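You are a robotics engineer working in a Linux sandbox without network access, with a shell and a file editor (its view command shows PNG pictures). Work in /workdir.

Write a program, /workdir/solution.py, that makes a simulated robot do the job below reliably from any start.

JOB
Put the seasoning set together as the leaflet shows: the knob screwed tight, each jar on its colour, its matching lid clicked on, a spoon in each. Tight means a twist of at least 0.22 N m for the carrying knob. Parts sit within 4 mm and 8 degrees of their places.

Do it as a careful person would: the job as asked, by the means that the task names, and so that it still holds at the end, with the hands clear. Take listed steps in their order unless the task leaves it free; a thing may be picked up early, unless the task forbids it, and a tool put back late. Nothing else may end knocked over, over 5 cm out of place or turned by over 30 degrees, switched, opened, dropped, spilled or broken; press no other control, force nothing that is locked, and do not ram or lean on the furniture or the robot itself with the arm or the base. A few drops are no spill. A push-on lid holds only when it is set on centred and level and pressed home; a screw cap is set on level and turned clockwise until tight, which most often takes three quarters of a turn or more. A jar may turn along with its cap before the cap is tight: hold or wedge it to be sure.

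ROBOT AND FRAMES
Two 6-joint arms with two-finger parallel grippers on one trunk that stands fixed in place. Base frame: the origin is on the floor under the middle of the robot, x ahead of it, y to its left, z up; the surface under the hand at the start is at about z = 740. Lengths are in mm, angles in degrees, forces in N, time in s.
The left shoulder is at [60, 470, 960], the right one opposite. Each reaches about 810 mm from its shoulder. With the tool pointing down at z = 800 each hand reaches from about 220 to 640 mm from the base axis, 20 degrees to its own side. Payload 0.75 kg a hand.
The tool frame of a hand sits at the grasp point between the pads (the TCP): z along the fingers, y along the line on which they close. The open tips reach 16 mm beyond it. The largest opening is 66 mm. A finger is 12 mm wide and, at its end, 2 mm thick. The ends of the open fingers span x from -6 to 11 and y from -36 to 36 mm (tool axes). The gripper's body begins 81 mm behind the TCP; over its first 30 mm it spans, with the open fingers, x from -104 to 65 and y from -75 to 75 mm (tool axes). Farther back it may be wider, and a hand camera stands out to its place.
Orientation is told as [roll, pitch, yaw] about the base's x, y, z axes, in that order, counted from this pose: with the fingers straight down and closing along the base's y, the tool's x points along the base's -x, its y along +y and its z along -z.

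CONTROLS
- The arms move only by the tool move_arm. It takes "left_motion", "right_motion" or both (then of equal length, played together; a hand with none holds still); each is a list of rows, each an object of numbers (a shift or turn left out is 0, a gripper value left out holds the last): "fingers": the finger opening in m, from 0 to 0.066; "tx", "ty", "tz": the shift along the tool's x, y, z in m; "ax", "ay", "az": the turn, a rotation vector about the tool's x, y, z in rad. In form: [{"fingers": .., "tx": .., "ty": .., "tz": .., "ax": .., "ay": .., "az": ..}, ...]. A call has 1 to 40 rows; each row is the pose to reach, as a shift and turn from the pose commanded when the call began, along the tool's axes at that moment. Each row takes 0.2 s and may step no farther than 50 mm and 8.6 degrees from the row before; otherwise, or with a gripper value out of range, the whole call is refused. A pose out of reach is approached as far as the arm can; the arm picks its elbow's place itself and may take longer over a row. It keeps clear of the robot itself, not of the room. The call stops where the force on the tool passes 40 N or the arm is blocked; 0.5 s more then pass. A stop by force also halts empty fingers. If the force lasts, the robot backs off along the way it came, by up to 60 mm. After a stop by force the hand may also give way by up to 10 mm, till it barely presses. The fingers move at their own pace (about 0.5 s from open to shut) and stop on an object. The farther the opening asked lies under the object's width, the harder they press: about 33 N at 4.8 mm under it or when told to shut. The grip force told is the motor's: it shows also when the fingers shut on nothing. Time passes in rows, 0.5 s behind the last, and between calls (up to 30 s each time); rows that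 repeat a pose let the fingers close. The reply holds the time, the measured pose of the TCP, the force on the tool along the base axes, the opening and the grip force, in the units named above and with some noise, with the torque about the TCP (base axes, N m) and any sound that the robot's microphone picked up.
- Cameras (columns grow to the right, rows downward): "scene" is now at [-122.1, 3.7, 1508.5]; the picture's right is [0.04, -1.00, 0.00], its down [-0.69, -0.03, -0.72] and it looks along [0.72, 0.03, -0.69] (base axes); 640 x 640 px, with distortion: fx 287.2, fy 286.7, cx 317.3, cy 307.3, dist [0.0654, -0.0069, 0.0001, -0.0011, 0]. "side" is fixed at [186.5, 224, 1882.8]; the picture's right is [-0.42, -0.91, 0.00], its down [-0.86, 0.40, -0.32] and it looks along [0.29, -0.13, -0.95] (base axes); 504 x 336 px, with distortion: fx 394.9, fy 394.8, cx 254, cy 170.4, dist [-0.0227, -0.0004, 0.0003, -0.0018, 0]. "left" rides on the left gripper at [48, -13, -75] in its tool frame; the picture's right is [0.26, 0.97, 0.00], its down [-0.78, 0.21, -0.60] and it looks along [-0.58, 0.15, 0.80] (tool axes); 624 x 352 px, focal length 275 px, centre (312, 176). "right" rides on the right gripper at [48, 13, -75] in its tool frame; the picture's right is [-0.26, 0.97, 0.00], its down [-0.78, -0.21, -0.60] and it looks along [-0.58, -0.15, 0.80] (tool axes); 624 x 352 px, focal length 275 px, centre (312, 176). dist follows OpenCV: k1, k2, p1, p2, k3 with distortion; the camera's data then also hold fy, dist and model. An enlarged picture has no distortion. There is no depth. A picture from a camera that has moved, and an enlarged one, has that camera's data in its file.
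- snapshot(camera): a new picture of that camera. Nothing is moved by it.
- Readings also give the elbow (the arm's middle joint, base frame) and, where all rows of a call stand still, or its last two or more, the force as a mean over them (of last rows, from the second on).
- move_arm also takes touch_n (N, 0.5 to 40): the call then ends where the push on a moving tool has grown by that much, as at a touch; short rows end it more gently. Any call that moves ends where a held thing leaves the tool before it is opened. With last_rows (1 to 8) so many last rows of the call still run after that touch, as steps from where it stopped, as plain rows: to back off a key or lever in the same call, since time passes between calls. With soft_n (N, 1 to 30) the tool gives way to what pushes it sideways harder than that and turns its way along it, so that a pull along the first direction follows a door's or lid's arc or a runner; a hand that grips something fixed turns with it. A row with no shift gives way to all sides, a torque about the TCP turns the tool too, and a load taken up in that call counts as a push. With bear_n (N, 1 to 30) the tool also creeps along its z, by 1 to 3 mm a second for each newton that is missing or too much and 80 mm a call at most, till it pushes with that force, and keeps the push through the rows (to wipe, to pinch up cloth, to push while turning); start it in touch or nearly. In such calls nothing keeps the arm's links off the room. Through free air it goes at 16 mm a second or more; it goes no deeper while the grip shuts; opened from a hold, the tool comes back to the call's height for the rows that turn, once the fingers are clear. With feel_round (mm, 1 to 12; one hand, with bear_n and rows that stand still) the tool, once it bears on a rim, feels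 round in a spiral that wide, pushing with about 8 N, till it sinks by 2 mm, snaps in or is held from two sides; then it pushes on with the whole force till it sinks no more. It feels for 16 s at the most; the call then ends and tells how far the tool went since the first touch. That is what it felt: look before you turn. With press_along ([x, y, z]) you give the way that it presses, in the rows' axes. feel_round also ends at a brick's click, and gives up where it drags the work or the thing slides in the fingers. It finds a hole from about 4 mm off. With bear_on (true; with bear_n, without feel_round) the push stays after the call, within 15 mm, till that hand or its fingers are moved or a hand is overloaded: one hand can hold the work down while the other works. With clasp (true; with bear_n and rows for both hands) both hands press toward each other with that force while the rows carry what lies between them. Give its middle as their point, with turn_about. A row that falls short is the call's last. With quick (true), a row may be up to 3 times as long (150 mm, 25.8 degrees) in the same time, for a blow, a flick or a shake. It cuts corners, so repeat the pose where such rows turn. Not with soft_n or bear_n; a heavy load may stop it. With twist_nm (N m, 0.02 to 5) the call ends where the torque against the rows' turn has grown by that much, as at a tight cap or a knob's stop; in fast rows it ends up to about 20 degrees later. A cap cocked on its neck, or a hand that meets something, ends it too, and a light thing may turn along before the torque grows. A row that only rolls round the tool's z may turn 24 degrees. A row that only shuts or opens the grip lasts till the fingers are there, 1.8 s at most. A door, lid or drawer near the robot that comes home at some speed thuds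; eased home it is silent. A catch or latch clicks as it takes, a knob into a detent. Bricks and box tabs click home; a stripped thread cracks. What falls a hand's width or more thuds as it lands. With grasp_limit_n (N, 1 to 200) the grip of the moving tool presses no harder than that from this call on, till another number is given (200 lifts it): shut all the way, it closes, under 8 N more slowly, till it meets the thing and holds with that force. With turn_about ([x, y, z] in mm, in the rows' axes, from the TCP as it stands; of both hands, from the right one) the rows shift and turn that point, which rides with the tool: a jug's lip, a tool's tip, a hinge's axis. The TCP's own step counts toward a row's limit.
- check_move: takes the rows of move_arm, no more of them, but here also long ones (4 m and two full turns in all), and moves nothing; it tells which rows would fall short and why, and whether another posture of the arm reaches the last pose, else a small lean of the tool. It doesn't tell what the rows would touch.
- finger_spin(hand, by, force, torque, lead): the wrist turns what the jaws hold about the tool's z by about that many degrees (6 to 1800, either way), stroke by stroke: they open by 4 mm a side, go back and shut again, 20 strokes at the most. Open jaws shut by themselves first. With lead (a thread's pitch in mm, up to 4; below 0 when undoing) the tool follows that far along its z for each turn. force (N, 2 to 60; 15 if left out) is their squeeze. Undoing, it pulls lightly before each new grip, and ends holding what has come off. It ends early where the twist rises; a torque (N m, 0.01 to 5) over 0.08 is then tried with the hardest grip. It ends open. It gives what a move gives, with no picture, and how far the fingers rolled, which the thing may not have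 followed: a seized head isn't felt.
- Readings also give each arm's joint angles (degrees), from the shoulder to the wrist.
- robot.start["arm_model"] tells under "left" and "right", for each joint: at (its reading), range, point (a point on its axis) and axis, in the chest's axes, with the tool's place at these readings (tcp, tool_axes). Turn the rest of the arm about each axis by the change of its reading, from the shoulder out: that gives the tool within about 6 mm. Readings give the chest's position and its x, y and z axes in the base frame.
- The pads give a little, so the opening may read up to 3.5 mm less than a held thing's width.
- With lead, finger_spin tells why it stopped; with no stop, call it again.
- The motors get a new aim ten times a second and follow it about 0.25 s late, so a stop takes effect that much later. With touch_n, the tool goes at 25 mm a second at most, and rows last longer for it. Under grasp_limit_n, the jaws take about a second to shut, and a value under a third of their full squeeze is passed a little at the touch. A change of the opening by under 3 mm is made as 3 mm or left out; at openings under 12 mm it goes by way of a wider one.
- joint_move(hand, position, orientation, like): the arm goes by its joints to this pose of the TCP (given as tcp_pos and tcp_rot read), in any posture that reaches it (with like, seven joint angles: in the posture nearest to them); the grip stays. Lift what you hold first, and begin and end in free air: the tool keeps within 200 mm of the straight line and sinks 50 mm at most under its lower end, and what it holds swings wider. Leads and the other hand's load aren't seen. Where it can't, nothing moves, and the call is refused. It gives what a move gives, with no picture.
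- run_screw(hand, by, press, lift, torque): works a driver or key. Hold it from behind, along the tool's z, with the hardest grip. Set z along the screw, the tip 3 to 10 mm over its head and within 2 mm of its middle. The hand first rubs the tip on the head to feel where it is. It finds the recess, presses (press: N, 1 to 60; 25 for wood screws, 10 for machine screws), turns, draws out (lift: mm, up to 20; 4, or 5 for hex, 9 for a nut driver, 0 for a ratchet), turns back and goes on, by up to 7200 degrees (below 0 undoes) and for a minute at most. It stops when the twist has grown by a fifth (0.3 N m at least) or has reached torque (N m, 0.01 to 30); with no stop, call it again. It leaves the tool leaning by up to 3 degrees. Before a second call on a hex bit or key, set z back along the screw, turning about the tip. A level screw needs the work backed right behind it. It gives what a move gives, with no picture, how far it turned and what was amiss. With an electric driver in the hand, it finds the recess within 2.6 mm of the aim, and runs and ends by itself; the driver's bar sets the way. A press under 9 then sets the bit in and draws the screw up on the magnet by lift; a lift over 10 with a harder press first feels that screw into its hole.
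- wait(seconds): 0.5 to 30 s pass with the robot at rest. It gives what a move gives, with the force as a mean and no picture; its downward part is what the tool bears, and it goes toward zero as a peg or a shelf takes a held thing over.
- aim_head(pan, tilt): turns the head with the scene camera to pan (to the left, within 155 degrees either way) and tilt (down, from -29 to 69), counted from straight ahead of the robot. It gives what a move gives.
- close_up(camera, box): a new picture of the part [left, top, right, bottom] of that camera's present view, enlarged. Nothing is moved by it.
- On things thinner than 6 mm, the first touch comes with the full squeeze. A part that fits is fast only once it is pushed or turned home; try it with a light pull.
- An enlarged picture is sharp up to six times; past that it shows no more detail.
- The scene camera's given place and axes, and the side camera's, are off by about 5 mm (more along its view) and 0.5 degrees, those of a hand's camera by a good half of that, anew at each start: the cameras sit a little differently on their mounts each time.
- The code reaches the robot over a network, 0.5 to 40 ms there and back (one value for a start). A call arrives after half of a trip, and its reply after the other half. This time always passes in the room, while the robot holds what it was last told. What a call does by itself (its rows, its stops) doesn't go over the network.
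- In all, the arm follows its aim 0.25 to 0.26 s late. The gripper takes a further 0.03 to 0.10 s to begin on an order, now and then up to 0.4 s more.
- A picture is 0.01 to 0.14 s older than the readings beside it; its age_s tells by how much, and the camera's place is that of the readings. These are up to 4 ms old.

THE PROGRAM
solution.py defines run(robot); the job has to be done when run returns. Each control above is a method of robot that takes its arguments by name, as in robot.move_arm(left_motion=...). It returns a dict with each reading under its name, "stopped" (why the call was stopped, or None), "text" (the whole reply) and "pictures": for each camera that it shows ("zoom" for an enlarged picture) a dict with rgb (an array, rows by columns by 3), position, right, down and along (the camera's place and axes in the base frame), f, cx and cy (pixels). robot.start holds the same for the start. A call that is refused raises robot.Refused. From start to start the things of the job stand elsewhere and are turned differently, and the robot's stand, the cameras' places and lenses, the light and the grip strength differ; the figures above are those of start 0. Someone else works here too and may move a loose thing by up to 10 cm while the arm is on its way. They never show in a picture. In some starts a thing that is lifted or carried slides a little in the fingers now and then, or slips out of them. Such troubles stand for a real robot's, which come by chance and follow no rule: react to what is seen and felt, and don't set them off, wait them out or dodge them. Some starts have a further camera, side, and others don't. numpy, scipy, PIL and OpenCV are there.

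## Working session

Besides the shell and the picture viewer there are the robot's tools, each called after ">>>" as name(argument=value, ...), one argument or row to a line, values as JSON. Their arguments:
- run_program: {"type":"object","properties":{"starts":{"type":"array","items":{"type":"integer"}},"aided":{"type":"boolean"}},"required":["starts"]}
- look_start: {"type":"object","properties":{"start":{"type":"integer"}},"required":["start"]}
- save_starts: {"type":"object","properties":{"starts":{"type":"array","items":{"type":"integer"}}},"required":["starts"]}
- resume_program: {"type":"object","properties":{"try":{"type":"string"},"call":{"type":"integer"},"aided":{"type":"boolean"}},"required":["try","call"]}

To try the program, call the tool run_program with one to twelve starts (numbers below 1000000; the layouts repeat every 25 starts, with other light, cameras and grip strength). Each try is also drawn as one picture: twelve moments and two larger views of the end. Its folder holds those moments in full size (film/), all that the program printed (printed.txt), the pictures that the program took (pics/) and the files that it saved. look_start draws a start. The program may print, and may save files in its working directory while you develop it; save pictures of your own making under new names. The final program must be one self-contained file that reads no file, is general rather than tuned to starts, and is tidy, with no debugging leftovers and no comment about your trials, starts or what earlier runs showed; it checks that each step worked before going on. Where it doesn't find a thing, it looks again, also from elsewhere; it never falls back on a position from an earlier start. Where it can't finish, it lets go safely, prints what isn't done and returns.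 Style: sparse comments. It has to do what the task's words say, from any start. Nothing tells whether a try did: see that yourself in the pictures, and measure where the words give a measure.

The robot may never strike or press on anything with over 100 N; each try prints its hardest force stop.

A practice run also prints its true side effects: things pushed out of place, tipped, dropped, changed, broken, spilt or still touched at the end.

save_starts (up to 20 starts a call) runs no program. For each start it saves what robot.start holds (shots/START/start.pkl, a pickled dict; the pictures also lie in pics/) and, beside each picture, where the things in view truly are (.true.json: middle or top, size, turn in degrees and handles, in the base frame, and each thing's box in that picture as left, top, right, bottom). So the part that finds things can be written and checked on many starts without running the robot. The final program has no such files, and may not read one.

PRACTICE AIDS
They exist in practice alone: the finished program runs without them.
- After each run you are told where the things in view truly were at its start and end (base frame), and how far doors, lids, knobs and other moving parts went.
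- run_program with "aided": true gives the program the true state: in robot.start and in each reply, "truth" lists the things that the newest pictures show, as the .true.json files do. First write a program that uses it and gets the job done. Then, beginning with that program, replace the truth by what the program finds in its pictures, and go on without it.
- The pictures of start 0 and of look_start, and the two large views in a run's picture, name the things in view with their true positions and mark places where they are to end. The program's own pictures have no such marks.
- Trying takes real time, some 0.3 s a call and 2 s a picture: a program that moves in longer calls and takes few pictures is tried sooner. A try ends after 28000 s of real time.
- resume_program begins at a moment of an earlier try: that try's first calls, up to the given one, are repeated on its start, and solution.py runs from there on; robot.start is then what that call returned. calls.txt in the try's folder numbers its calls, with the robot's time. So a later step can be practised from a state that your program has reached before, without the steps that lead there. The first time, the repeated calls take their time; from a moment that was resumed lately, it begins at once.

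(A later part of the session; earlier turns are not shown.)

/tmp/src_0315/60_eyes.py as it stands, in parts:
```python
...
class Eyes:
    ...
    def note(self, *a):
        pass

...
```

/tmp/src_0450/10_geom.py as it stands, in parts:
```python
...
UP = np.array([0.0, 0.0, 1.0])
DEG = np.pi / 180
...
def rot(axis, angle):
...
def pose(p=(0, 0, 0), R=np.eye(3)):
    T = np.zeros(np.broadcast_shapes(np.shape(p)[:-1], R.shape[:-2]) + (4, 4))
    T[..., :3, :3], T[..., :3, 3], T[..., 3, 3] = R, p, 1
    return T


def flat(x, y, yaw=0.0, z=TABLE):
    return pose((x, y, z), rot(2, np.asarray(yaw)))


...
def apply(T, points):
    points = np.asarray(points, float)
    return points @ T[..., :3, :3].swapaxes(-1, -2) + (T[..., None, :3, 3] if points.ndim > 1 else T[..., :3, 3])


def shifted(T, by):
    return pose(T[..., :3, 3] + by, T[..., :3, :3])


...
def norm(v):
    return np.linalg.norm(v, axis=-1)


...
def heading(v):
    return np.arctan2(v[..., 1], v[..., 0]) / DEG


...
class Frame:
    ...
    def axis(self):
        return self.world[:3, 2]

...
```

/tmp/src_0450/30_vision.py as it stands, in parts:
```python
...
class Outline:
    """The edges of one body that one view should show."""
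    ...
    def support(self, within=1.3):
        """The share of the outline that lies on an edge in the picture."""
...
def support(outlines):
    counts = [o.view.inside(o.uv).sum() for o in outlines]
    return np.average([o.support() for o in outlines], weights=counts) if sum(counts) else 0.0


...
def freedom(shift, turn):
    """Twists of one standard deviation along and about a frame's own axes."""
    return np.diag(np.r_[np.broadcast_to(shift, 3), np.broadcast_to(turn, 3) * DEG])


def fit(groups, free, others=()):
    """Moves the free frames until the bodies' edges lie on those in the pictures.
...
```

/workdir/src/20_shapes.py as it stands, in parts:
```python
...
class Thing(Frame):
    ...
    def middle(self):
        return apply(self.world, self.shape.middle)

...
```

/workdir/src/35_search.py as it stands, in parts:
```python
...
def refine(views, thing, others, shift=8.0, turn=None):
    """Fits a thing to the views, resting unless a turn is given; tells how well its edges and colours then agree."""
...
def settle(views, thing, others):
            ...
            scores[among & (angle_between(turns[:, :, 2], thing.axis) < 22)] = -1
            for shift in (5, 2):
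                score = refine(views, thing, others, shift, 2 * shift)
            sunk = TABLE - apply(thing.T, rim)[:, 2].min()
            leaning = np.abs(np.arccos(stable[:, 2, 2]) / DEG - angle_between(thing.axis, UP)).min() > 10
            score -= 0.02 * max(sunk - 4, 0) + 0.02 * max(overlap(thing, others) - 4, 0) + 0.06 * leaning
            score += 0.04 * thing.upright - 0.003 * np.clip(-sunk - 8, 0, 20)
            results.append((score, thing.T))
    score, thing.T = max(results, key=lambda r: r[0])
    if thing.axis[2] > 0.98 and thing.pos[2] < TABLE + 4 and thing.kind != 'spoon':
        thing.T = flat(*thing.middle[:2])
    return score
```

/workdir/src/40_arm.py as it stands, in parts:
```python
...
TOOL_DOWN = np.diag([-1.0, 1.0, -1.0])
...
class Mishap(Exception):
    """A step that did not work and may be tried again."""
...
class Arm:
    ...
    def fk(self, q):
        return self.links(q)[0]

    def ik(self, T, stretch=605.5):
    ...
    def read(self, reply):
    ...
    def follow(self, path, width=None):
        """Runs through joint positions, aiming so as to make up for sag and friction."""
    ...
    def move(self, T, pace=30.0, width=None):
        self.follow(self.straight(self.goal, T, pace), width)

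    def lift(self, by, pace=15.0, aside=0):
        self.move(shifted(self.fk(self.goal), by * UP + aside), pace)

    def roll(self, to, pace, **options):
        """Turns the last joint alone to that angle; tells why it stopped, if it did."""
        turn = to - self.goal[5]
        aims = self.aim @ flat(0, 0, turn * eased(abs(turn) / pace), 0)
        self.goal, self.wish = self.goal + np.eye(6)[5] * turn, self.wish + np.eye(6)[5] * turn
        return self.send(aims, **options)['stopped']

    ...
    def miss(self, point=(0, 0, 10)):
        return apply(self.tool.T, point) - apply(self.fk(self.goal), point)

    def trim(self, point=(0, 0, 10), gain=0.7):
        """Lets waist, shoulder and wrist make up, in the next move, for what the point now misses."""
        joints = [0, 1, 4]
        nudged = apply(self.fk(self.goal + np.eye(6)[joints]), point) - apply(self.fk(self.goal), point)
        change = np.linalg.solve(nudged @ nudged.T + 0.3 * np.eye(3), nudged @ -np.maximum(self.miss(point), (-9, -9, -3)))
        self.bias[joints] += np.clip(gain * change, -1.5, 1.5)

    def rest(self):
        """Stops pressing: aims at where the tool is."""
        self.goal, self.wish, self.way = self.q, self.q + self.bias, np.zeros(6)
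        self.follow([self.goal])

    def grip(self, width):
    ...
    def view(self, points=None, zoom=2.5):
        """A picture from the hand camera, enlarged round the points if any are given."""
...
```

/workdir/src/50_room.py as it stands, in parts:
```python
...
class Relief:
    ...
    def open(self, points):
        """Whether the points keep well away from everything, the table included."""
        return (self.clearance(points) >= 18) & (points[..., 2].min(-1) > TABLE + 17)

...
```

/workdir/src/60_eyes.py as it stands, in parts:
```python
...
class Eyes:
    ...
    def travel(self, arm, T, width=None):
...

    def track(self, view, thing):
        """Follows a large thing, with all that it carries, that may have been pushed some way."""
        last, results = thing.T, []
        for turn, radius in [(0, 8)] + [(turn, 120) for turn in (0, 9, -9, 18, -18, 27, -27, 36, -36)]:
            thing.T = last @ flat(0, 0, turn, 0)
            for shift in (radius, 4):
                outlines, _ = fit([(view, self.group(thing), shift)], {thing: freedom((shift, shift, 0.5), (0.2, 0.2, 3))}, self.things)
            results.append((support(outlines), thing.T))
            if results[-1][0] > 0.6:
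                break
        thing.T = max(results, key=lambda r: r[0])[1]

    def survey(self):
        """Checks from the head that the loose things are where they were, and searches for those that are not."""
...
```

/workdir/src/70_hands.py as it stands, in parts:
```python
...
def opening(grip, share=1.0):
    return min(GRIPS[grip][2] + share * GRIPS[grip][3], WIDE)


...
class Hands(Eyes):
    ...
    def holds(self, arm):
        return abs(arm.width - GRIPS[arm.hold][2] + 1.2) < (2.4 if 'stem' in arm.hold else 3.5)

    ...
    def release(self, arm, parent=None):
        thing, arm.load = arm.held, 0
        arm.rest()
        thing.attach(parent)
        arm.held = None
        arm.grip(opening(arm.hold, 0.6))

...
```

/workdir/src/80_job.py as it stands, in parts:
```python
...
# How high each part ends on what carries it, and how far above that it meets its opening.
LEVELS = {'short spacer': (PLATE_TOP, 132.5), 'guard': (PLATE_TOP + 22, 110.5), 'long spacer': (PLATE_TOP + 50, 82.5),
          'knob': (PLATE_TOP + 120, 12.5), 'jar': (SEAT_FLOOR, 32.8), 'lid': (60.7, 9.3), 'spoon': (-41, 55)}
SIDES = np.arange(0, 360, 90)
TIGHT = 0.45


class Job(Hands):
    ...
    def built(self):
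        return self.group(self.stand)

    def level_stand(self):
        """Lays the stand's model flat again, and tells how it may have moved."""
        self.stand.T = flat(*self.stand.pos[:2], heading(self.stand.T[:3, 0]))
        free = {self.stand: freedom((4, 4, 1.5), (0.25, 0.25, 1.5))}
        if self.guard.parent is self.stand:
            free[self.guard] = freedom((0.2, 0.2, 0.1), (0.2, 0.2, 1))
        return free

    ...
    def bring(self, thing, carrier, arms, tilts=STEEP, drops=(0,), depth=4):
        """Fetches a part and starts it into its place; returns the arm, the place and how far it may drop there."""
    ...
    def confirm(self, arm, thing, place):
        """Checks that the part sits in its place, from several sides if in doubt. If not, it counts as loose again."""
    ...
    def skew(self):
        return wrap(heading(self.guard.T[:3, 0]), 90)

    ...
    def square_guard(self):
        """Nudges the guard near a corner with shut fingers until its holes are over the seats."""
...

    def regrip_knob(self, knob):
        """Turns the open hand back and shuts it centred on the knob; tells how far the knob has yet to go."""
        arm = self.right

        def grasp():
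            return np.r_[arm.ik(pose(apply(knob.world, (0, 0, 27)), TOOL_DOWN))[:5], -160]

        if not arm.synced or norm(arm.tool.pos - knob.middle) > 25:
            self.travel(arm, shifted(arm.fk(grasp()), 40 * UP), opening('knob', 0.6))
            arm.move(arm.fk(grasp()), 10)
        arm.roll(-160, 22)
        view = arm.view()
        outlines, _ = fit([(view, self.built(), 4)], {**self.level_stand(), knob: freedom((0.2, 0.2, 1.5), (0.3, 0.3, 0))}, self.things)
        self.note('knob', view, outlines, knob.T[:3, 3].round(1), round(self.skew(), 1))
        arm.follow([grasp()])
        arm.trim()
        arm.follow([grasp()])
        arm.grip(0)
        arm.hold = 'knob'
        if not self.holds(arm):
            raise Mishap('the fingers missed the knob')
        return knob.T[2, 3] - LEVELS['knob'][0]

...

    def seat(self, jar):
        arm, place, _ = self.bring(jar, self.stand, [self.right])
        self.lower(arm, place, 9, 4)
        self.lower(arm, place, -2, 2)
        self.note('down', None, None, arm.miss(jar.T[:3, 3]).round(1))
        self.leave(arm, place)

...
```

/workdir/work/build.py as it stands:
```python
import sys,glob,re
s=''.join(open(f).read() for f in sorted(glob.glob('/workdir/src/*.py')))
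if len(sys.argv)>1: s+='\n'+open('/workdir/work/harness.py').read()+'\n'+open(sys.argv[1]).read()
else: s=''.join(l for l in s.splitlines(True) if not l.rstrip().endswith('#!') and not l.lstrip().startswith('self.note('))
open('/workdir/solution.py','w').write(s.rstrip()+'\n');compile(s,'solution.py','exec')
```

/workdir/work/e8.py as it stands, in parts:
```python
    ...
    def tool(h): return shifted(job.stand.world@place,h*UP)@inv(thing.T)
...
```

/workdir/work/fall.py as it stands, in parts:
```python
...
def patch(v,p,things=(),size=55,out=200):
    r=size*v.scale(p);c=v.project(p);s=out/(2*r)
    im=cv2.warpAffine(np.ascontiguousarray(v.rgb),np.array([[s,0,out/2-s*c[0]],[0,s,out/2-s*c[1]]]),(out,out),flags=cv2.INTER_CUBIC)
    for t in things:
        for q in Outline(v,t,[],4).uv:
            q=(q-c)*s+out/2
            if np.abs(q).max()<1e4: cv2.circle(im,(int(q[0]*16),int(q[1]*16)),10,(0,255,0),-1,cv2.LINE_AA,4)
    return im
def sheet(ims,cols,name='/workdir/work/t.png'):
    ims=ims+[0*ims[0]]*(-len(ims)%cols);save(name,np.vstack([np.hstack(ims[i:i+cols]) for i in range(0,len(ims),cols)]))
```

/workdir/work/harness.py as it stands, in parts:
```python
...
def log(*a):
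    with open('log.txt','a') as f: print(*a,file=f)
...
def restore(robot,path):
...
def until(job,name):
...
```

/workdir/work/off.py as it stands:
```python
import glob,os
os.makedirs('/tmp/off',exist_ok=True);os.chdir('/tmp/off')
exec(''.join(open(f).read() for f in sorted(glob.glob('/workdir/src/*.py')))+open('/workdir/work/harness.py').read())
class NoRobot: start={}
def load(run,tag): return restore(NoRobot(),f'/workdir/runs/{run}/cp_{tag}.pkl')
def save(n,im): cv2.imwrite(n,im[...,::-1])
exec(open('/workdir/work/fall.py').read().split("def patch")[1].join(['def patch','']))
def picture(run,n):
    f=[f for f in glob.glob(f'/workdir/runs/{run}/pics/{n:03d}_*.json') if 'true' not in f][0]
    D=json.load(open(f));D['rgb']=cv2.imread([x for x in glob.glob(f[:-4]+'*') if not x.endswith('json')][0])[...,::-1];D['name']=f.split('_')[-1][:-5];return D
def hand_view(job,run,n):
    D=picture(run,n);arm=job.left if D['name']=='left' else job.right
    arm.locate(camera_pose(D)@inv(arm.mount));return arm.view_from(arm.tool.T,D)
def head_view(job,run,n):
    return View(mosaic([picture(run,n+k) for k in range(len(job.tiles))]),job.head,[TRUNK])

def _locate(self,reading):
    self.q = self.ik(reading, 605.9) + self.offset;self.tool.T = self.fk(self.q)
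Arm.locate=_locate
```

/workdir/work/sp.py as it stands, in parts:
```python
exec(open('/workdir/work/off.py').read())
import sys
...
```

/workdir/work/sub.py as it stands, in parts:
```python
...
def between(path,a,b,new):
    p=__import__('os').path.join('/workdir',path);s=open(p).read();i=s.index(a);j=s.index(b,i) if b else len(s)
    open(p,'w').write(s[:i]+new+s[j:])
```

```bash
cd /workdir; cat work/fall.py | head -60; ls runs/033_start25/pics | grep -E "(left|right).png" | tail -16 | tr '\n' ' '; sed -n 199,204p runs/033_start25/calls.txt
```

```text
exec(open('/workdir/work/sv.py').read())
import os
def case(f):
    D=pickle.load(open(f,'rb'));w=D['name'].split();col=w[0] if w[0] in COLOURS else None;kind=w[-1] if col else D['name']
    thing=Thing(kind,None,col);others=[Thing(k,T,c) for k,c,T in D['others']]
    views=[]
    for v in D['views']:
        bl=[Frame(T,None,FINGERS[b[1][0]]) if b[1][0] else TRUNK for b,T in v['blockers']]
        views.append(View(dict(rgb=v['rgb'],f=v['f'],cx=v['c'][0]+.5,cy=v['c'][1]+.5),Frame(pose(),Frame(v['cam'])),bl))
    key={'jar':f'{col} spoon jar','lid':f'{col} jar lid','knob':'knob'}.get(kind,kind)
    tr=[t for t in D['truth'] if key in t['name']]
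    return thing,others,views,D['area'],tr[0] if tr else None
def patch(v,p,things=(),size=55,out=200):
    r=size*v.scale(p);c=v.project(p);s=out/(2*r)
    im=cv2.warpAffine(np.ascontiguousarray(v.rgb),np.array([[s,0,out/2-s*c[0]],[0,s,out/2-s*c[1]]]),(out,out),flags=cv2.INTER_CUBIC)
    for t in things:
        for q in Outline(v,t,[],4).uv:
            q=(q-c)*s+out/2
            if np.abs(q).max()<1e4: cv2.circle(im,(int(q[0]*16),int(q[1]*16)),10,(0,255,0),-1,cv2.LINE_AA,4)
    return im
def sheet(ims,cols,name='/workdir/work/t.png'):
    ims=ims+[0*ims[0]]*(-len(ims)%cols);save(name,np.vstack([np.hstack(ims[i:i+cols]) for i in range(0,len(ims),cols)]))
194_left.png 198_right.png 200_right.png 202_right.png 214_right.png 216_right.png 228_right.png 230_right.png 242_right.png 244_right.png 256_right.png 258_right.png 269_right.png 272_right.png 283_left.png 285_left.png 199 337.3 s close_up
200 344.6 s move_arm
201 344.6 s snapshot
202 349.1 s move_arm
203 349.1 s snapshot
204 354.8 s move_arm
```

```bash
cd /workdir; cat > /tmp/a1.py <<'E'
exec(open('/workdir/work/off.py').read())
run='033_start25';job=load(run,'rec3');th=job.parts['short spacer']
views=[hand_view(job,run,n) for n in (228,230)]
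others=job.things
true=np.array([349,-244,753.])
res=[]
k=np.arange(201)
for R in (rot(2,137.5*k)@rot(1,np.arccos(1-k/100)/DEG))[:100:2]:
    th.T=pose(true+(2,1,0),R)@pose(-th.shape.middle);views[1].camera.parent.T=hand_view(job,run,230).camera.parent.T
    for s in (5,2): sc=refine(views,th,others,s,2*s)
    res.append((round(sc,2),round(support([Outline(v,th,others) for v in views]),2),th.middle.round(1),th.axis.round(2),th.T,views[1].camera.parent.T))
res.sort(key=lambda r:-r[1])
for r in res[:6]: print(r[:4])
ims=[]
for v in views: ims.append(patch(v,true,[],30,300))
th.T=res[0][4];views[1].camera.parent.T=res[0][5]
for v in views: ims.append(patch(v,true,[th],30,300))
sheet(ims,4)
E
python3 /tmp/a1.py
```

```text
(0.39, np.float64(0.58), array([ 350.6, -247.6,  752. ]), array([ 0.4 , -0.35,  0.85]))
(0.55, np.float64(0.57), array([ 351.5, -241.8,  752.2]), array([ 0.55, -0.52,  0.66]))
(0.42, np.float64(0.56), array([ 350.3, -247.4,  752.6]), array([ 0.47, -0.4 ,  0.79]))
(0.55, np.float64(0.55), array([ 351.4, -241.9,  752.8]), array([ 0.54, -0.53,  0.65]))
(0.41, np.float64(0.55), array([ 353.2, -239.6,  749.5]), array([-0.78, -0.6 ,  0.14]))
(0.41, np.float64(0.53), array([ 347.9, -245.9,  752.4]), array([ 0.54, -0.52,  0.66]))
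```

View /workdir/work/t.png

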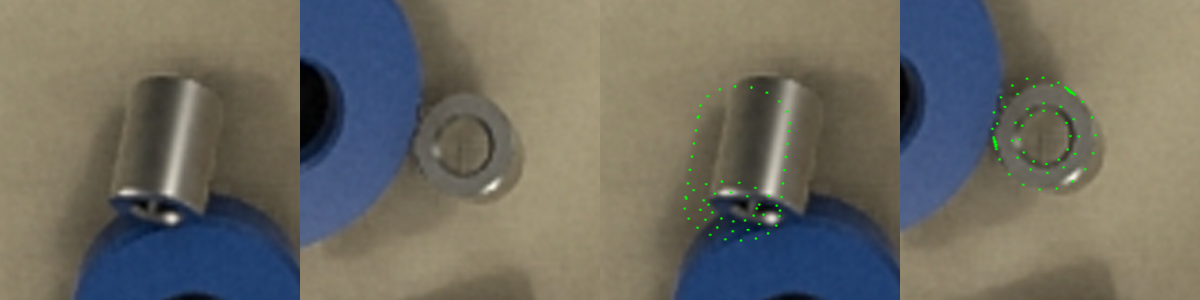

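```bash
cd /workdir; cat > /tmp/a2.py <<'E'
exec(open('/workdir/work/off.py').read())
job=load('033_start25','rec3')
for run,n in (('029_start0',383),('029_start1',106),('030_start9',63),('033_start25',122),('033_start37',478)):
    try: M=pickle.load(open(f'/workdir/runs/{run}/moves.pkl','rb'))
    except Exception as e: print(run,e);continue
    for m in M:
        if n-4<=m['n']<=n:
            a=job.left if m['side']=='left' else job.right
            print(run,m['n'],m['rows'],m['t'],a.fk(m['q'])[:3,3].round(),m['w'])
E
python3 /tmp/a2.py; grep -h "hold " runs/033_*/log.txt | awk '{print}' | python3 -c "
import sys,re,numpy as np
for l in sys.stdin:
    v=np.array(l[l.rfind('[')+1:l.rfind(']')].split(),float)
    if np.abs(v[:3]).max()>2.8 or np.abs(v[3:]).max()>3: print(l,end='')
"
```

```text
029_start0 379 1 570.6 [ 536. -374.  800.] 51.1
029_start0 380 1 571.4 [ 536. -374.  800.] 51.1
029_start0 381 3 572.5 [ 534. -376.  823.] 51.1
029_start0 383 22 574.6 [ 534. -377.  949.] 0.0
029_start1 102 1 178.5 [ 283. -168.  801.] 51.0
029_start1 103 1 179.3 [ 283. -168.  801.] 51.0
029_start1 104 3 180.4 [ 281. -169.  826.] 51.0
029_start1 106 5 182.5 [ 311. -291.  826.] 0.0
030_start9 59 1 145.7 [349. 273. 765.] 32.3
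030_start9 60 1 146.5 [349. 272. 765.] 32.3
030_start9 61 3 147.6 [350. 272. 788.] 32.3
030_start9 63 24 149.8 [321. 279. 819.] 0.0
033_start25 118 1 235.4 [ 313. -143.  763.] 16.5
033_start25 119 1 236.1 [ 313. -143.  763.] 16.5
033_start25 120 3 237.2 [ 314. -143.  786.] 16.5
033_start25 122 10 240.0 [ 340. -297.  801.] 0.0
033_start37 474 1 754.4 [ 318. -271.  802.] 51.0
033_start37 475 1 755.1 [ 318. -271.  802.] 51.0
033_start37 476 3 756.2 [ 317. -272.  827.] 51.0
033_start37 478 29 758.4 [ 316. -272.  928.] 0.0
[159] hold stand 0.15 [ 4.   0.2  1.3  0.9 -3.3  1.2]
[615] hold spoon 0.75 [-4.9  0.1  1.4  0.3  2.2 -0. ]
[617] hold spoon 0.78 [-3.  -0.9 -1.4 -1.4  1.3  0. ]
[657] hold spoon 0.85 [-7.5  0.2  1.3 -1.   2.  -0. ]
[659] hold spoon 0.74 [-3.4  0.3 -0.6  0.3  2.7  0. ]
[672] hold spoon 0.73 [ 8.8 -1.7  0.9 -1.3 -6.7 -0. ]
[119] hold stand 0.89 [ 7.9 -4.8  0.5 -3.  -5.  -3. ]
[260] hold knob 0.85 [-0.3 -0.3  2.9 -1.   1.4 -0. ]
[607] hold spoon 0.88 [-2.9 -0.6 -2.  -1.1 -1.9 -0. ]
[609] hold spoon 0.67 [-3.5  0.2 -1.5  0.3  3.  -0. ]
[650] hold spoon 0.74 [-10.5   1.8   0.6  -0.4   3.9   0. ]
[666] hold spoon 0.66 [ 5.9 -0.9 -0.9 -0.8 -4.7 -0. ]
[705] hold spoon 0.74 [-12.1  -0.4  -2.   -0.5   4.7  -0. ]
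[112] hold stand 0.56 [ 1.7 -1.6  5.7  1.2  1.8 -0. ]
[104] hold yellow jar 0.68 [ 0.3  0.2 -7.2  0.4 -0.5  0. ]
[593] hold yellow lid 0.61 [ 0.4  0.2 -0.7 -0.2 -7.8 -0. ]
[669] hold spoon 0.61 [-3.3 -0.1 -1.9  0.3  0.5 -0. ]
[671] hold spoon 0.61 [-3.2  0.1 -0.3 -0.   1.6  0. ]
[711] hold spoon 0.57 [-6.  -0.4 -1.8 -0.7  0.5  0. ]
[728] hold spoon 0.83 [-9.   0.1  2.  -0.   9.2 -0. ]
[792] hold spoon 0.35 [-2.  -0.5  0.9 -2.1 10.7  0. ]
[794] hold spoon 0.64 [-6.2 -2.  -1.3 -2.7  7.9 -0. ]
[807] hold spoon 0.7 [ 0.5 -0.1  3.1  0.1  0.4  0. ]
[226] hold short spacer 1.0 [-0.2  0.  -0.3  0.3  4.7 -0. ]
[721] hold blue lid 0.8 [ 0.3  0.1 -8.  -0.4  2.3  0. ]
[746] hold spoon 0.72 [-3.7 -0.2 -3.  -0.4  0.4  0. ]
[786] hold spoon 0.53 [-3.3 -0.1 -2.   0.2  2.7 -0. ]
[827] hold spoon 0.68 [-4.1  1.2 -1.1 -0.8  0.  -0. ]
[883] hold spoon 0.67 [-4.1  0.4  1.8  0.4  4.1 -0. ]
```

```bash
cd /workdir; awk '/== guard/,/== knob/' runs/033_start34/log.txt | cut -c1-150 | head -60
```

```text
== guard call 236 t=391.9 real=417 incalls=253
[236] fetch long spacer ('right', 2.1, array([ 0.,  0., -1.]))
[240] sight long spacer 0.71 [ 0.6 -0.9 -0.6]
[242] sight long spacer 0.79 [ 0.8 -0.4 -0.7]
[245] gripped long spacer 15.8 [-1.   0.3  0.3]
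[247] hold long spacer 0.92 [-0.5 -0.8  1.7 -0.3  0.3 -0. ]
[249] hold long spacer 0.9 [-0.6 -0.   1.3  0.2  0.  -0. ]
[252] measure long spacer 0.62 0.83 0.0 0.9 [ 4.8 -4.4  2.4  0.4 -0.3  0.2]
[252] measure long spacer 0.77 0.88 0.82 [ 4.8 -4.4  2.4  0.4 -0.3  0.2]
[253] stage 16 [1.7 0.  1.5]
[254] stage 10 [-0.6  0.2 -0.7]
[256] measure long spacer 0.71 0.82 0.0 0.88 [-0.7 -1.9  2.6  0.4 -0.3  0.1]
[256] measure long spacer 0.78 0.89 0.94 [-0.7 -1.9  2.6  0.4 -0.3  0.1]
[257] stage 5 [-1.1 -0.2 -2.6]
[258] in [0.1 0.4 1.9]
[260] down 0.0 [-0.   0.5  1.7]
[264] inspect long spacer 0.7 0.8 0.9 0.9 [ 2.4 -0.3 -3.8 -0.2 -1.4 -0. ]
== long_spacer call 264 t=430.8 real=450 incalls=282
[264] fetch knob None
[264] relocate knob left knob 9.6
[267] sight knob 0.81 [ 0.2 -3.  -0.2]
[269] sight knob 0.04 [ 1.6 -4.9  0.2]
** FAILED Mishap('the knob is not where it was')
** recover
== rec1 call 269 t=439.1 real=455 incalls=287
[279] found knob 0.8 [412. 223. 756.]
[283] examine knob 0.75 0.89 [413. 221. 756.] [0. 0. 1.]
[283] examine knob 0.28 0.89 [413. 221. 756.] [0. 0. 1.]
[283] fetch knob None
[283] relocate knob left knob 9.9
[285] sight knob 0.87 [0.2 0.8 0.1]
[287] sight knob 0.75 [-0.5 -0.3 -0. ]
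[290] gripped knob 32.3 [-0.7  0.1 -0.5]
[292] hold knob 0.83 [-0.7 -0.4  1.4 -0.9  1.  -0. ]
[294] hold knob 0.8 [-0.3 -0.3  0.  -0.4  0.6  0. ]
[298] fetch knob None
[298] relocate knob right knob 3.9
[302] sight knob 0.88 [-1.8  1.4 -0.1]
[304] sight knob 0.87 [-0.5  0.  -1.4]
[307] gripped knob 32.3 [1.3 1.9 1.9]
[309] hold knob 0.79 [-0.1  0.3  0.4 -0.2 -0.3  0. ]
[311] hold knob 0.87 [-0.3  0.3 -0.3 -0.2 -0.  -0. ]
[315] fetch knob ('right', 1.2, array([-0., -0., -1.]))
[318] sight knob 0.8 [-0.4  1.8  0.1]
[320] sight knob 0.8 [-0.2  0.1  1. ]
[323] gripped knob 32.3 [-1.2 -1.3 -0.8]
[325] hold knob 0.82 [ 1.1  0.2  2.5  0.4 -1.2  0. ]
[327] hold knob 0.83 [ 0.8  0.1  0.5  0.3 -0.9  0. ]
[330] measure knob 0.7 0.82 0.72 0.81 [ 0.4  0.3  1.1 -0.3  0.1 -0.3]
[330] measure knob 0.83 0.89 0.69 0.59 [ 0.4  0.3  1.1 -0.3  0.1 -0.3]
[331] stage 16 [0.9 0.8 0.4]
[332] stage 10 [0.3 0.3 1. ]
[334] measure knob 0.61 0.77 0.73 0.8 [-0.4  0.9  0.2 -0.2  0.3  0.1]
[334] measure knob 0.83 0.91 0.66 0.65 [-0.4  0.9  0.2 -0.2  0.3  0.1]
[335] stage 5 [ 0.2 -0.3  0.3]
[336] in [0.5 0.4 4. ]
   true stand [ 397. -106. -153.] est [397.4 -99. ]
[337] work [0.5 0.7 1.9]
[341] knob 0.11 0.22 0.71 0.84 [  0.1  -0.1 142.5] -0.5
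   true stand [ 396. -109. -155.] est [395.4 -99.7]
```

```bash
cd /workdir; cat > /tmp/ed1.py <<'E'
import sys;sys.path.insert(0,'/workdir/work');from sub import *
sub('src/60_eyes.py','''    def track(self, view, thing):
        """Follows a large thing, with all that it carries, that may have been pushed some way."""
        last, results = thing.T, []
        for turn, radius in [(0, 8)] + [(turn, 120) for turn in (0, 9, -9, 18, -18, 27, -27, 36, -36)]:''',
'''    def track(self, view, thing, reach=120):
        """Follows a large thing, with all that it carries, that may have been pushed; tells how well it then fits."""
        last, results = thing.T, []
        for turn, radius in [(0, 8)] + [(turn, reach) for turn in (0, 9, -9, 18, -18, 27, -27, 36, -36, 45)]:''')
sub('src/60_eyes.py','''        thing.T = max(results, key=lambda r: r[0])[1]

    def survey''','''        score, thing.T = max(results, key=lambda r: r[0])
        return score

    def survey''')
sub('src/80_job.py','''        view = arm.view()
        outlines, _ = fit([(view, self.built(), 4)], {**self.level_stand(), knob''','''        view = arm.view()
        if self.track(view, self.stand, 20) < 0.45:
            raise Mishap('the stand does not look as it should')
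        outlines, _ = fit([(view, self.built(), 4)], {**self.level_stand(), knob''')
E
python3 /tmp/ed1.py
cat > work/e15.py <<'E'
def experiment(robot):
    job=restore(robot,'/workdir/runs/033_start30/cp_long_spacer.pkl');arm=job.right;knob=job.parts['knob']
    job.bring(knob, job.stand, [arm], (0,));job.release(arm, job.stand);knob.T = flat(0, 0, 0, knob.T[2, 3])
    def st():
        t=[t for t in job.robot.truth if 'base' in t['name']][0];return t['centre'][:2],t['yaw'],t.get('tilt')
    for press,limit in ((10,200),(0,200),(5,200),(5,8),(0,8)):
        job.robot.move_arm(right_motion=[{}],grasp_limit_n=limit)
        left=job.regrip_knob(knob)
        print('press',press,limit,'left',round(left,1),st(),arm.miss().round(1),job.robot.last['right_finger_force'])
        arm.press(press)
        for to in range(-120,161,40):
            arm.roll(to,14);log('  ',to,arm.miss().round(1),round(arm.twist,2),(arm.goal-arm.q).round(1),job.robot.last['right_ft_force'],st())
        arm.load=0;arm.rest();arm.grip(opening('knob',0.6))
    job.robot.move_arm(right_motion=[{}],grasp_limit_n=200)
    job.regrip_knob(knob);print(st())
E
python3 work/build.py work/e15.py
```

```text
(no output)
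```

>>> resume_program(
  try="033_start30",
  call=208,
  aided=true,
)

```text
start 30: the program ran to its end; ended at 471 s after 121 calls; force stops 0; side effects: cruet knob is still touched; picture: runs/034_start30/film.png
truly, at the start (base frame, mm): seasoning stand base middle [563.0, -4.0, 815.0], turned 79.0 degrees; short spacer middle [338.0, 98.0, 751.0], turned 155.0 degrees; jar guard middle [507.0, 207.0, 754.0], turned -85.0 degrees; long spacer middle [314.0, 43.0, 775.0], turned -92.0 degrees; red spoon jar middle [532.0, -231.0, 775.0], turned 6.0 degrees; stopper spoon middle [420.0, 446.0, 755.0], turned 20.0 degrees; yellow spoon jar middle [517.0, -368.0, 775.0], turned 143.0 degrees; stopper spoon middle [659.0, 155.0, 756.0], turned -90.0 degrees; green spoon jar middle [687.0, -253.0, 775.0], turned -3.0 degrees; stopper spoon middle [460.0, 504.0, 755.0], turned 137.0 degrees; blue spoon jar middle [693.0, -174.0, 775.0], turned 129.0 degrees; stopper spoon middle [684.0, 343.0, 755.0], turned -63.0 degrees; carrying knob middle [312.0, -45.0, 756.0], turned -23.0 degrees; red jar lid middle [408.0, 35.0, 747.0], turned -123.0 degrees; yellow jar lid middle [348.0, -365.0, 747.0], turned -114.0 degrees; green jar lid middle [411.0, -119.0, 747.0], turned -176.0 degrees
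truly, at the end (base frame, mm): seasoning stand base middle [388.0, -117.0, 815.0], turned 145.0 degrees; short spacer middle [388.0, -117.0, 769.0], turned -104.0 degrees; jar guard middle [389.0, -117.0, 794.0], turned -38.0 degrees; long spacer middle [388.0, -117.0, 843.0], turned 30.0 degrees; red spoon jar middle [532.0, -231.0, 775.0], turned 6.0 degrees; stopper spoon middle [420.0, 446.0, 755.0], turned 20.0 degrees; yellow spoon jar middle [517.0, -368.0, 775.0], turned 143.0 degrees; stopper spoon middle [659.0, 155.0, 756.0], turned -90.0 degrees; green spoon jar middle [687.0, -253.0, 775.0], turned -3.0 degrees; stopper spoon middle [460.0, 504.0, 755.0], turned 137.0 degrees; blue spoon jar middle [693.0, -174.0, 775.0], turned 129.0 degrees; stopper spoon middle [684.0, 343.0, 755.0], turned -63.0 degrees; carrying knob middle [388.0, -117.0, 897.0], turned -168.0 degrees; red jar lid middle [409.0, 37.0, 747.0], turned -121.0 degrees; yellow jar lid middle [348.0, -365.0, 747.0], turned -114.0 degrees; green jar lid middle [439.0, -314.0, 747.0], turned 124.0 degrees
press 10 200 left 7.3 ([391.0, -106.0], 12.0, 0) [ 0.7 -0.2  0.5] 22.8
press 0 200 left 6.6 ([391.0, -108.0], 11.0, 0) [1.2 0.5 1.6] 23.4
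press 5 200 left 6.1 ([393.0, -107.0], 157.0, 0) [ 0.6 -0.3  1.9] 22.9
press 5 8 left 4.8 ([393.0, -107.0], 157.0, 0) [-1.9 -1.1 -0.8] 7.3
press 0 8 left 3.6 ([390.0, -114.0], 151.0, 0) [-0.1 -0.5 -0.8] 6.5
([388.0, -117.0], 145.0, 0)
```

```bash
cd /workdir; grep -vE "measure|stage|sight|hold" runs/034_start30/log.txt | cut -c1-150
```

```text
   true stand [ 391. -105.    0.] est [ 390.4 -105.9]
[208] fetch knob ('right', 0.8, array([ 0.,  0., -1.]))
[216] gripped knob 32.4 [ 0.  -0.5 -1.6]
[229] in [ 0.1 -0.4  4.7]
   true stand [ 390. -106.   12.] est [ 389.7 -105.8]
[230] work [-1.1 -1.   2.7]
[235] knob 0.69 0.78 0.81 0.64 [  0.   -0.1 144.8] -0.7
   -120 [ 0.2 -0.5 -0.5] -0.01 [ 0.   0.1 -0.2  0.1  0.2 -0.2] [2.1, 4.4, 3.5] ([391.0, -106.0], 12.0, 0)
   -80 [ 0.1 -0.7 -0.8] 0.05 [ 0.   0.1 -0.4  0.1  0.3  0.5] [2.1, 1.9, 2.5] ([391.0, -107.0], 12.0, 0)
   -40 [ 0.2 -0.7 -0.9] 0.05 [ 0.1  0.1 -0.4 -0.   0.4  0.6] [-4.8, -4.4, 1.1] ([391.0, -107.0], 12.0, 0)
   0 [ 0.4 -1.5 -0.9] 0.06 [ 0.1  0.1 -0.3  0.1  0.2  0.6] [-2.3, -2.1, 0.0] ([391.0, -108.0], 11.0, 0)
   40 [ 0.6 -2.  -1.2] 0.05 [ 0.1  0.1 -0.4  0.2  0.2  0.4] [-1.8, -1.5, 0.5] ([391.0, -108.0], 11.0, 0)
   80 [ 0.5 -2.3 -1.4] 0.08 [ 0.2  0.2 -0.6  0.1  0.4  0.2] [-3.3, -3.8, 0.5] ([391.0, -108.0], 11.0, 0)
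   120 [ 0.3 -2.5 -1.5] 0.06 [ 0.2  0.2 -0.7  0.   0.4  0.6] [-5.7, -5.4, -0.3] ([391.0, -108.0], 11.0, 0)
   160 [ 0.  -2.4 -1.7] 0.01 [ 0.2  0.2 -0.7 -0.   0.4  0.4] [-4.5, -4.9, 0.7] ([391.0, -108.0], 11.0, 0)
   true stand [ 391. -108.   11.] est [ 388.7 -110.6]
[253] knob 0.67 0.82 0.77 0.72 [  0.1  -0.1 144.1] -1.0
   -120 [1.2 1.1 1.7] 0.04 [ 0.   0.3 -0.2  0.   0.6  0.7] [3.6, 3.3, 1.0] ([391.0, -107.0], -3.0, 0)
   -80 [1.2 0.8 1.8] 0.01 [-0.   0.3 -0.2  0.2  0.6  0.3] [3.9, 3.3, 0.5] ([392.0, -107.0], -4.0, 0)
   -40 [0.3 0.9 2. ] -0.03 [-0.1  0.3 -0.2  0.   0.4 -0. ] [3.8, 4.3, 0.3] ([391.0, -106.0], -35.0, 0)
   0 [0.  1.  2.1] 0.03 [-0.1  0.4 -0.2 -0.   0.4  0.4] [-1.2, -1.1, -0.8] ([391.0, -106.0], -69.0, 0)
   40 [0.2 0.8 2. ] 0.04 [-0.1  0.4 -0.3  0.1  0.5  0.4] [2.5, 1.7, -0.9] ([391.0, -107.0], -88.0, 0)
   80 [-0.3  0.7  2.1] 0.03 [-0.1  0.4 -0.3 -0.   0.4  0.1] [-5.3, -5.3, -2.7] ([391.0, -107.0], -128.0, 0)
   120 [0.3 1.6 2.6] 0.02 [-0.1  0.4 -0.1 -0.   0.4  0.3] [2.4, 3.5, 0.2] ([392.0, -107.0], -168.0, 1)
   160 [0.5 1.5 2.7] -0.01 [-0.1  0.4 -0.1  0.   0.5  0.3] [0.6, 1.1, -0.8] ([392.0, -107.0], 157.0, 1)
   true stand [ 393. -107.  157.] est [ 390.5 -110. ]
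[271] knob 0.74 0.87 0.78 0.59 [  0.1  -0.2 143.6] -2.9
   -120 [0.7 0.3 1.3] 0.06 [ 0.   0.2 -0.1  0.   0.2  0.7] [-1.3, -1.1, 13.3] ([393.0, -107.0], 157.0, 0)
   -80 [0.7 0.5 1.1] 0.05 [ 0.1  0.2 -0.1 -0.1  0.3  0.7] [-8.6, -7.4, 6.8] ([393.0, -107.0], 157.0, 0)
   -40 [1.1 0.6 0.9] 0.04 [ 0.1  0.1 -0.1 -0.1  0.4  0.5] [-8.4, -7.9, 8.3] ([393.0, -107.0], 157.0, 0)
   0 [1.3 0.7 0.8] 0.07 [ 0.1 -0.   0.2 -0.   0.1  0.5] [-7.4, -9.1, 7.8] ([393.0, -107.0], 157.0, 0)
   40 [1.6 0.4 0.7] 0.06 [ 0.1 -0.   0.2  0.   0.1  0.3] [-2.8, -3.0, 10.1] ([393.0, -107.0], 157.0, 0)
   80 [ 1.6 -0.   0.4] 0.05 [ 0.1 -0.   0.1  0.1  0.1  0.8] [-3.5, -2.3, 11.4] ([393.0, -107.0], 157.0, 0)
   120 [ 1.4 -0.2  0.2] 0.09 [ 0.1 -0.1  0.2 -0.   0.   0.6] [-1.9, -2.1, 11.1] ([393.0, -107.0], 157.0, 0)
   160 [ 1.1 -0.3  0.1] 0.07 [ 0.1 -0.1  0.1 -0.1 -0.   0.7] [-1.7, -2.3, 11.2] ([393.0, -107.0], 157.0, 0)
[289] knob 0.77 0.88 0.78 0.64 [  0.2  -0.2 142.3] -3.1
   -120 [-3.5  0.9 -1.1] 0.05 [-0.4  0.3 -0.7  0.   0.4  0.4] [4.1, 6.1, 1.6] ([393.0, -107.0], 157.0, 0)
   -80 [-3.   2.  -0.5] 0.06 [-0.5  0.2 -0.5  0.1  0.5  0.2] [3.4, 4.6, 1.5] ([393.0, -108.0], 157.0, 1)
   -40 [-2.2 -1.3 -0.1] -0.03 [-0.1  0.3 -0.6  0.1  0.  -0. ] [-1.7, -3.5, 0.2] ([390.0, -113.0], 151.0, 0)
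   0 [ 0.4 -3.5 -0.5] 0.03 [ 0.2  0.3 -0.6  0.3  0.1  0.6] [4.2, 2.5, 1.2] ([390.0, -114.0], 151.0, 0)
   40 [ 2.5 -6.3 -0.6] 0.1 [ 0.6  0.3 -0.6  0.3 -0.   0.8] [0.9, -2.8, 1.6] ([390.0, -114.0], 151.0, 0)
   80 [ 3.  -7.2 -0.6] 0.12 [ 0.6  0.3 -0.6  0.5 -0.1  0.8] [4.9, 2.0, 4.5] ([390.0, -113.0], 151.0, 1)
   120 [ 1.5 -5.9 -1. ] 0.03 [ 0.5  0.3 -0.6  0.3 -0.1  0.5] [5.7, 4.5, 5.0] ([391.0, -112.0], 151.0, 2)
   160 [-0.7 -4.5 -0.8] 0.09 [ 0.2  0.3 -0.6  0.2 -0.3  0.7] [-4.3, -5.4, -0.4] ([391.0, -111.0], 151.0, 2)
   true stand [ 390. -114.  151.] est [ 387.7 -116.4]
[307] knob 0.66 0.83 0.86 0.76 [  0.2  -0.  141.1] -3.4
   -120 [-0.7 -0.3 -0.8] -0.01 [ 0.   0.1 -0.3 -0.2  0.2  0.4] [11.3, 13.1, 0.2] ([390.0, -114.0], 151.0, 0)
   -80 [-0.3 -1.5 -0.4] 0.09 [ 0.2  0.2 -0.5 -0.2  0.3  0.8] [6.4, 6.5, -0.8] ([390.0, -116.0], 149.0, 0)
   -40 [ 0.5 -3.1 -0.2] 0.05 [ 0.2  0.2 -0.5  0.1  0.   0.5] [1.5, -0.3, -0.2] ([390.0, -118.0], 148.0, 0)
   0 [ 1.  -3.8 -0.2] 0.05 [ 0.3  0.2 -0.5  0.1 -0.   0.4] [1.9, 0.1, -0.3] ([389.0, -119.0], 147.0, 0)
   40 [ 0.7 -4.8 -0.1] 0.05 [ 0.4  0.4 -0.6  0.1 -0.   0.5] [8.2, 7.1, -0.4] ([389.0, -119.0], 147.0, 0)
   80 [ 0.4 -5.1 -0. ] 0.1 [ 0.4  0.4 -0.7  0.1 -0.1  0.6] [0.4, -0.5, 0.1] ([388.0, -119.0], 146.0, 0)
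   120 [ 0.2 -5.1  0.2] 0.07 [ 0.4  0.4 -0.6  0.  -0.3  0.7] [4.1, 2.6, 0.0] ([389.0, -118.0], 146.0, 0)
   160 [-1.4 -4.2  0.1] 0.04 [ 0.3  0.3 -0.6 -0.1 -0.4  0.1] [0.0, 0.4, -4.2] ([388.0, -117.0], 145.0, 0)
   true stand [ 388. -117.  145.] est [ 385.6 -120.2]
[325] knob 0.73 0.84 0.78 0.66 [  0.1   0.  140.2] -3.5
```

```bash
cd /workdir; cat > /tmp/ed2.py <<'E'
import sys;sys.path.insert(0,'/workdir/work');from sub import *
between('src/80_job.py','    def regrip_knob(self, knob):','    def seat(self, jar):','''    def regrip_knob(self, knob, start=-160):
        """Turns the open hand back and shuts it centred on the knob; tells how far the knob has yet to go."""
        arm = self.right

        def grasp():
            return np.r_[arm.ik(pose(apply(knob.world, (0, 0, 32)), TOOL_DOWN))[:5], start]

        if not arm.synced or norm(arm.tool.pos - knob.middle) > 30:
            self.travel(arm, shifted(arm.fk(grasp()), 40 * UP), opening('knob', 0.8))
            arm.move(arm.fk(grasp()), 10)
        arm.roll(start, 22)
        view = arm.view()
        if self.track(view, self.stand, 20) < 0.45:
            raise Mishap('the stand does not look as it should')
        outlines, _ = fit([(view, self.built(), 0)], {**self.level_stand(), knob: freedom((0.2, 0.2, 1.5), (0.3, 0.3, 0))}, self.things)
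        self.note('knob', view, outlines, knob.T[:3, 3].round(1), round(self.skew(), 1))
        for _ in range(2):
            arm.follow([grasp()])
            arm.trim()
        arm.follow([grasp()])
        self.note('centred', None, None, arm.miss().round(1))
        arm.grip(0)
        arm.hold = 'knob'
        if not self.holds(arm):
            raise Mishap('the fingers missed the knob')
        return knob.T[2, 3] - LEVELS['knob'][0]

    def let_go_of_knob(self):
        arm, arm.load = self.right, 0
        arm.rest()
        arm.grip(opening('knob', 0.8))

    def tighten(self):
        """Turns the snug knob on in small steps; tells the greatest twist that it took."""
        arm, twists = self.right, [0]
        while max(twists) < TIGHT and len(twists) < 16:
            arm.roll(arm.goal[5] + 4, 3)
            twists.append(arm.twist)
        self.note('twists', None, None, np.round(twists, 2), arm.miss().round(1), arm.width)
        return max(twists)

    def screw(self, knob):
        """Screws the knob down stroke by stroke, bearing on the stand so that it does not turn along."""
        arm, snug, twists = self.right, False, []
        if knob.parent is not self.stand:
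            self.square_guard()
            self.bring(knob, self.stand, [arm], (0,))
            self.release(arm, self.stand)
            knob.T = flat(0, 0, 0, knob.T[2, 3])
        for _ in range(20):
            left = self.regrip_knob(knob)
            if abs(self.skew()) > (3 if snug else 2) and left < 2.6:
                self.let_go_of_knob()
                if left < 0.7:
                    self.regrip_knob(knob, 0)
                    arm.press(10)
                    arm.roll(-150, 9)
                    self.let_go_of_knob()
                self.square_guard()
                snug, twists = False, []
                continue
            arm.press(PRESSES[len(twists) % len(PRESSES)])
            if snug:
                twists.append(self.tighten())
                snug, self.tight = twists[-1] > 0.17, max(twists) > max(TIGHT - 0.06 * (len(twists) - 1), 0.28)
                twists = twists * snug
            else:
                snug = arm.roll(160, 9 if left < 2 else 14, twist_nm=0.15)
            self.note('stroke', None, None, round(left, 1), round(arm.twist, 2), round(arm.q[5]), round(heading(self.stand.T[:3, 0]), 1), arm.miss().round(1))
            self.let_go_of_knob()
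            if self.tight:
                arm.lift(40)
                self.track(arm.view(), self.stand, 20)
                return self.confirm(arm, knob, flat(0, 0, 0, LEVELS['knob'][0]))
        raise Mishap('the knob does not get tight')

''')
sub('src/80_job.py',"TIGHT = 0.45\n","TIGHT, PRESSES = 0.45, (11, 7, 15)\n")
sub('src/80_job.py',"arm, arm.load = self.right, 0","arm = self.right\n        arm.load = 0")
E
python3 /tmp/ed2.py
cat > work/e15.py <<'E'
def experiment(robot):
    job=restore(robot,'/workdir/runs/033_start30/cp_long_spacer.pkl');until(job,'red jar')
E
python3 work/build.py work/e15.py
```

```text
(no output)
```

>>> resume_program(
  try="033_start30",
  call=208,
  aided=true,
)

```text
start 30: the program ran to its end; ended at 696 s after 286 calls; force stops 0; side effects: cruet knob is still touched; picture: runs/035_start30/film.png
truly, at the start (base frame, mm): seasoning stand base middle [563.0, -4.0, 815.0], turned 79.0 degrees; short spacer middle [338.0, 98.0, 751.0], turned 155.0 degrees; jar guard middle [507.0, 207.0, 754.0], turned -85.0 degrees; long spacer middle [314.0, 43.0, 775.0], turned -92.0 degrees; red spoon jar middle [532.0, -231.0, 775.0], turned 6.0 degrees; stopper spoon middle [420.0, 446.0, 755.0], turned 20.0 degrees; yellow spoon jar middle [517.0, -368.0, 775.0], turned 143.0 degrees; stopper spoon middle [659.0, 155.0, 756.0], turned -90.0 degrees; green spoon jar middle [687.0, -253.0, 775.0], turned -3.0 degrees; stopper spoon middle [460.0, 504.0, 755.0], turned 137.0 degrees; blue spoon jar middle [693.0, -174.0, 775.0], turned 129.0 degrees; stopper spoon middle [684.0, 343.0, 755.0], turned -63.0 degrees; carrying knob middle [312.0, -45.0, 756.0], turned -23.0 degrees; red jar lid middle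 [408.0, 35.0, 747.0], turned -123.0 degrees; yellow jar lid middle [348.0, -365.0, 747.0], turned -114.0 degrees; green jar lid middle [411.0, -119.0, 747.0], turned -176.0 degrees
truly, at the end (base frame, mm): seasoning stand base middle [392.0, -118.0, 815.0], turned 10.0 degrees; jar guard middle [392.0, -118.0, 794.0], turned -171.0 degrees; long spacer middle [392.0, -118.0, 843.0], turned -100.0 degrees; red spoon jar middle [532.0, -231.0, 775.0], turned 6.0 degrees; stopper spoon middle [420.0, 446.0, 755.0], turned 20.0 degrees; yellow spoon jar middle [517.0, -368.0, 775.0], turned 143.0 degrees; stopper spoon middle [659.0, 155.0, 756.0], turned -90.0 degrees; green spoon jar middle [687.0, -253.0, 775.0], turned -3.0 degrees; stopper spoon middle [460.0, 504.0, 755.0], turned 137.0 degrees; blue spoon jar middle [693.0, -174.0, 775.0], turned 129.0 degrees; stopper spoon middle [684.0, 343.0, 755.0], turned -63.0 degrees; carrying knob middle [392.0, -118.0, 894.0], turned -81.0 degrees; red jar lid middle [408.0, 35.0, 747.0], turned -123.0 degrees; yellow jar lid middle [348.0, -365.0, 747.0], turned -114.0 degrees; green jar lid middle [439.0, -314.0, 747.0], turned 124.0 degrees; blue jar lid middle [431.0, -411.0, 747.0], turned -89.0 degrees
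screw:2017 <<lambda>:2077 <assemble:2116
Trouble with knob: can't multiply sequence by non-int of type 'numpy.bool'.
  [337] screw:2017 <<lambda>:2077 <assemble:2116
Trouble with knob: can't multiply sequence by non-int of type 'numpy.bool'.
  [390] screw:2017 <<lambda>:2077 <assemble:2116
Trouble with knob: can't multiply sequence by non-int of type 'numpy.bool'.
  [442] screw:2017 <<lambda>:2077 <assemble:2116
Trouble with knob: can't multiply sequence by non-int of type 'numpy.bool'.
```

```bash
cd /workdir; grep -vE "measure|stage|sight|hold" runs/035_start30/log.txt | cut -c1-190
```

```text
   true stand [ 391. -105.    0.] est [ 390.4 -105.9]
[208] fetch knob ('right', 0.8, array([ 0.,  0., -1.]))
[216] gripped knob 32.4 [-1.6 -0.5 -2.3]
[229] in [-0.1 -0.5  1.8]
   true stand [ 392. -107.   16.] est [ 390.3 -105.8]
[230] work [ 0.7 -1.3 -0.5]
[234] knob 0.66 0.82 0.74 0.76 [ -0.   -0.1 144.8] 0.5
[237] centred [-0.2  0.2  1.1]
[241] stroke 7.3 0.03 159 16.7 [ 0.2 -0.4 -0.3]
[245] knob 0.73 0.84 0.74 0.71 [  0.   -0.1 143.9] 0.4
[248] centred [-0.5  0.1 -1.4]
   true stand [ 391. -109.   15.] est [ 390.2 -109.8]
[252] stroke 6.4 0.03 159 16.4 [-1.1 -2.3 -2.6]
[256] knob 0.73 0.85 0.74 0.62 [  0.1  -0.1 142.7] 0.2
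[259] centred [-0.9  0.5  1.6]
[263] stroke 5.2 0.11 159 15.1 [ 0.7 -1.1 -2.4]
[267] knob 0.68 0.82 0.76 0.62 [  0.   -0.1 141.8] 0.1
[270] centred [-0.8 -0.6 -0.1]
[274] stroke 4.3 0.07 160 15.6 [-0.1 -1.4 -5.8]
[278] knob 0.73 0.84 0.78 0.7 [  0.   -0.1 140.8] 0.1
[281] centred [0.4 0.6 0.5]
[285] stroke 3.3 0.12 159 15.6 [ 0.6  0.2 -3.1]
[289] knob 0.67 0.8 0.77 0.65 [  0.   -0.2 139.8] -0.1
[292] centred [-0.3 -0.3 -0.2]
[296] stroke 2.3 0.09 159 15.4 [-1.5 -0.4 -1.9]
[300] knob 0.67 0.81 0.78 0.63 [  0.1  -0.2 138.6] 0.1
[303] centred [ 0.2 -0.2  1.2]
[307] stroke 1.1 -0.19 135 16.5 [0. 0. 0.]
[316] knob 0.71 0.83 0.74 0.64 [  0.1  -0.3 137.8] -0.0
[319] centred [-0.8 -1.  -0.7]
[337] twists [0.   0.19 0.29 0.27 0.41 0.38 0.27 0.3  0.25 0.23 0.33 0.45 0.35 0.33 0.34 0.21] [-5.   3.1 -2.8] 32.4
** FAILED TypeError("can't multiply sequence by non-int of type 'numpy.bool'")
** recover
== rec1 call 337 t=526.2 real=221 incalls=215
[354] knob 0.75 0.84 0.76 0.77 [  0.2  -0.3 137.8] -0.3
[357] centred [0.2 0.  0.7]
   true stand [ 391. -112.   16.] est [ 388.4 -111.8]
[361] stroke 0.3 -0.03 -116 15.1 [0. 0. 0.]
[369] knob 0.73 0.81 0.79 0.69 [  0.2  -0.3 137.7] -0.3
[372] centred [-0.5 -1.  -0.4]
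   true stand [ 391. -113.   14.] est [ 388.6 -113.9]
[390] twists [0.   0.24 0.26 0.16 0.18 0.3  0.4  0.32 0.26 0.26 0.21 0.34 0.43 0.38 0.22 0.22] [-8.8  4.2 -2.8] 32.2
** FAILED TypeError("can't multiply sequence by non-int of type 'numpy.bool'")
** recover
== rec2 call 390 t=588.3 real=280 incalls=272
[406] knob 0.72 0.81 0.74 0.81 [  0.2  -0.3 137.7] -0.2
[409] centred [ 0.2 -0.2  0.3]
[413] stroke 0.2 -0.18 -156 13.5 [0. 0. 0.]
[421] knob 0.67 0.84 0.8 0.7 [  0.2  -0.2 137.5] -0.5
[424] centred [ 0.8 -1.3 -0.8]
   true stand [ 391. -115.   13.] est [ 388.9 -115.9]
[442] twists [0.   0.43 0.27 0.23 0.19 0.2  0.32 0.39 0.33 0.28 0.19 0.16 0.36 0.43 0.34 0.34] [-4.7  1.2 -2.7] 32.7
** FAILED TypeError("can't multiply sequence by non-int of type 'numpy.bool'")
** recover
== rec3 call 442 t=641.4 real=332 incalls=322
[458] knob 0.76 0.79 0.77 0.71 [  0.2  -0.3 137.9] -0.5
[461] centred [-0.2 -0.4 -0.6]
[465] stroke 0.4 -0.18 -157 12.8 [0. 0. 0.]
[473] knob 0.68 0.8 0.78 0.79 [  0.3  -0.3 137.6] -0.4
[476] centred [ 0.6  0.6 -1.3]
   true stand [ 392. -118.   10.] est [ 389.3 -118. ]
[494] twists [0.   0.32 0.43 0.37 0.31 0.19 0.24 0.3  0.39 0.33 0.28 0.23 0.21 0.36 0.32 0.52] [-4.5  0.3 -3.4] 32.4
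** FAILED TypeError("can't multiply sequence by non-int of type 'numpy.bool'")
```

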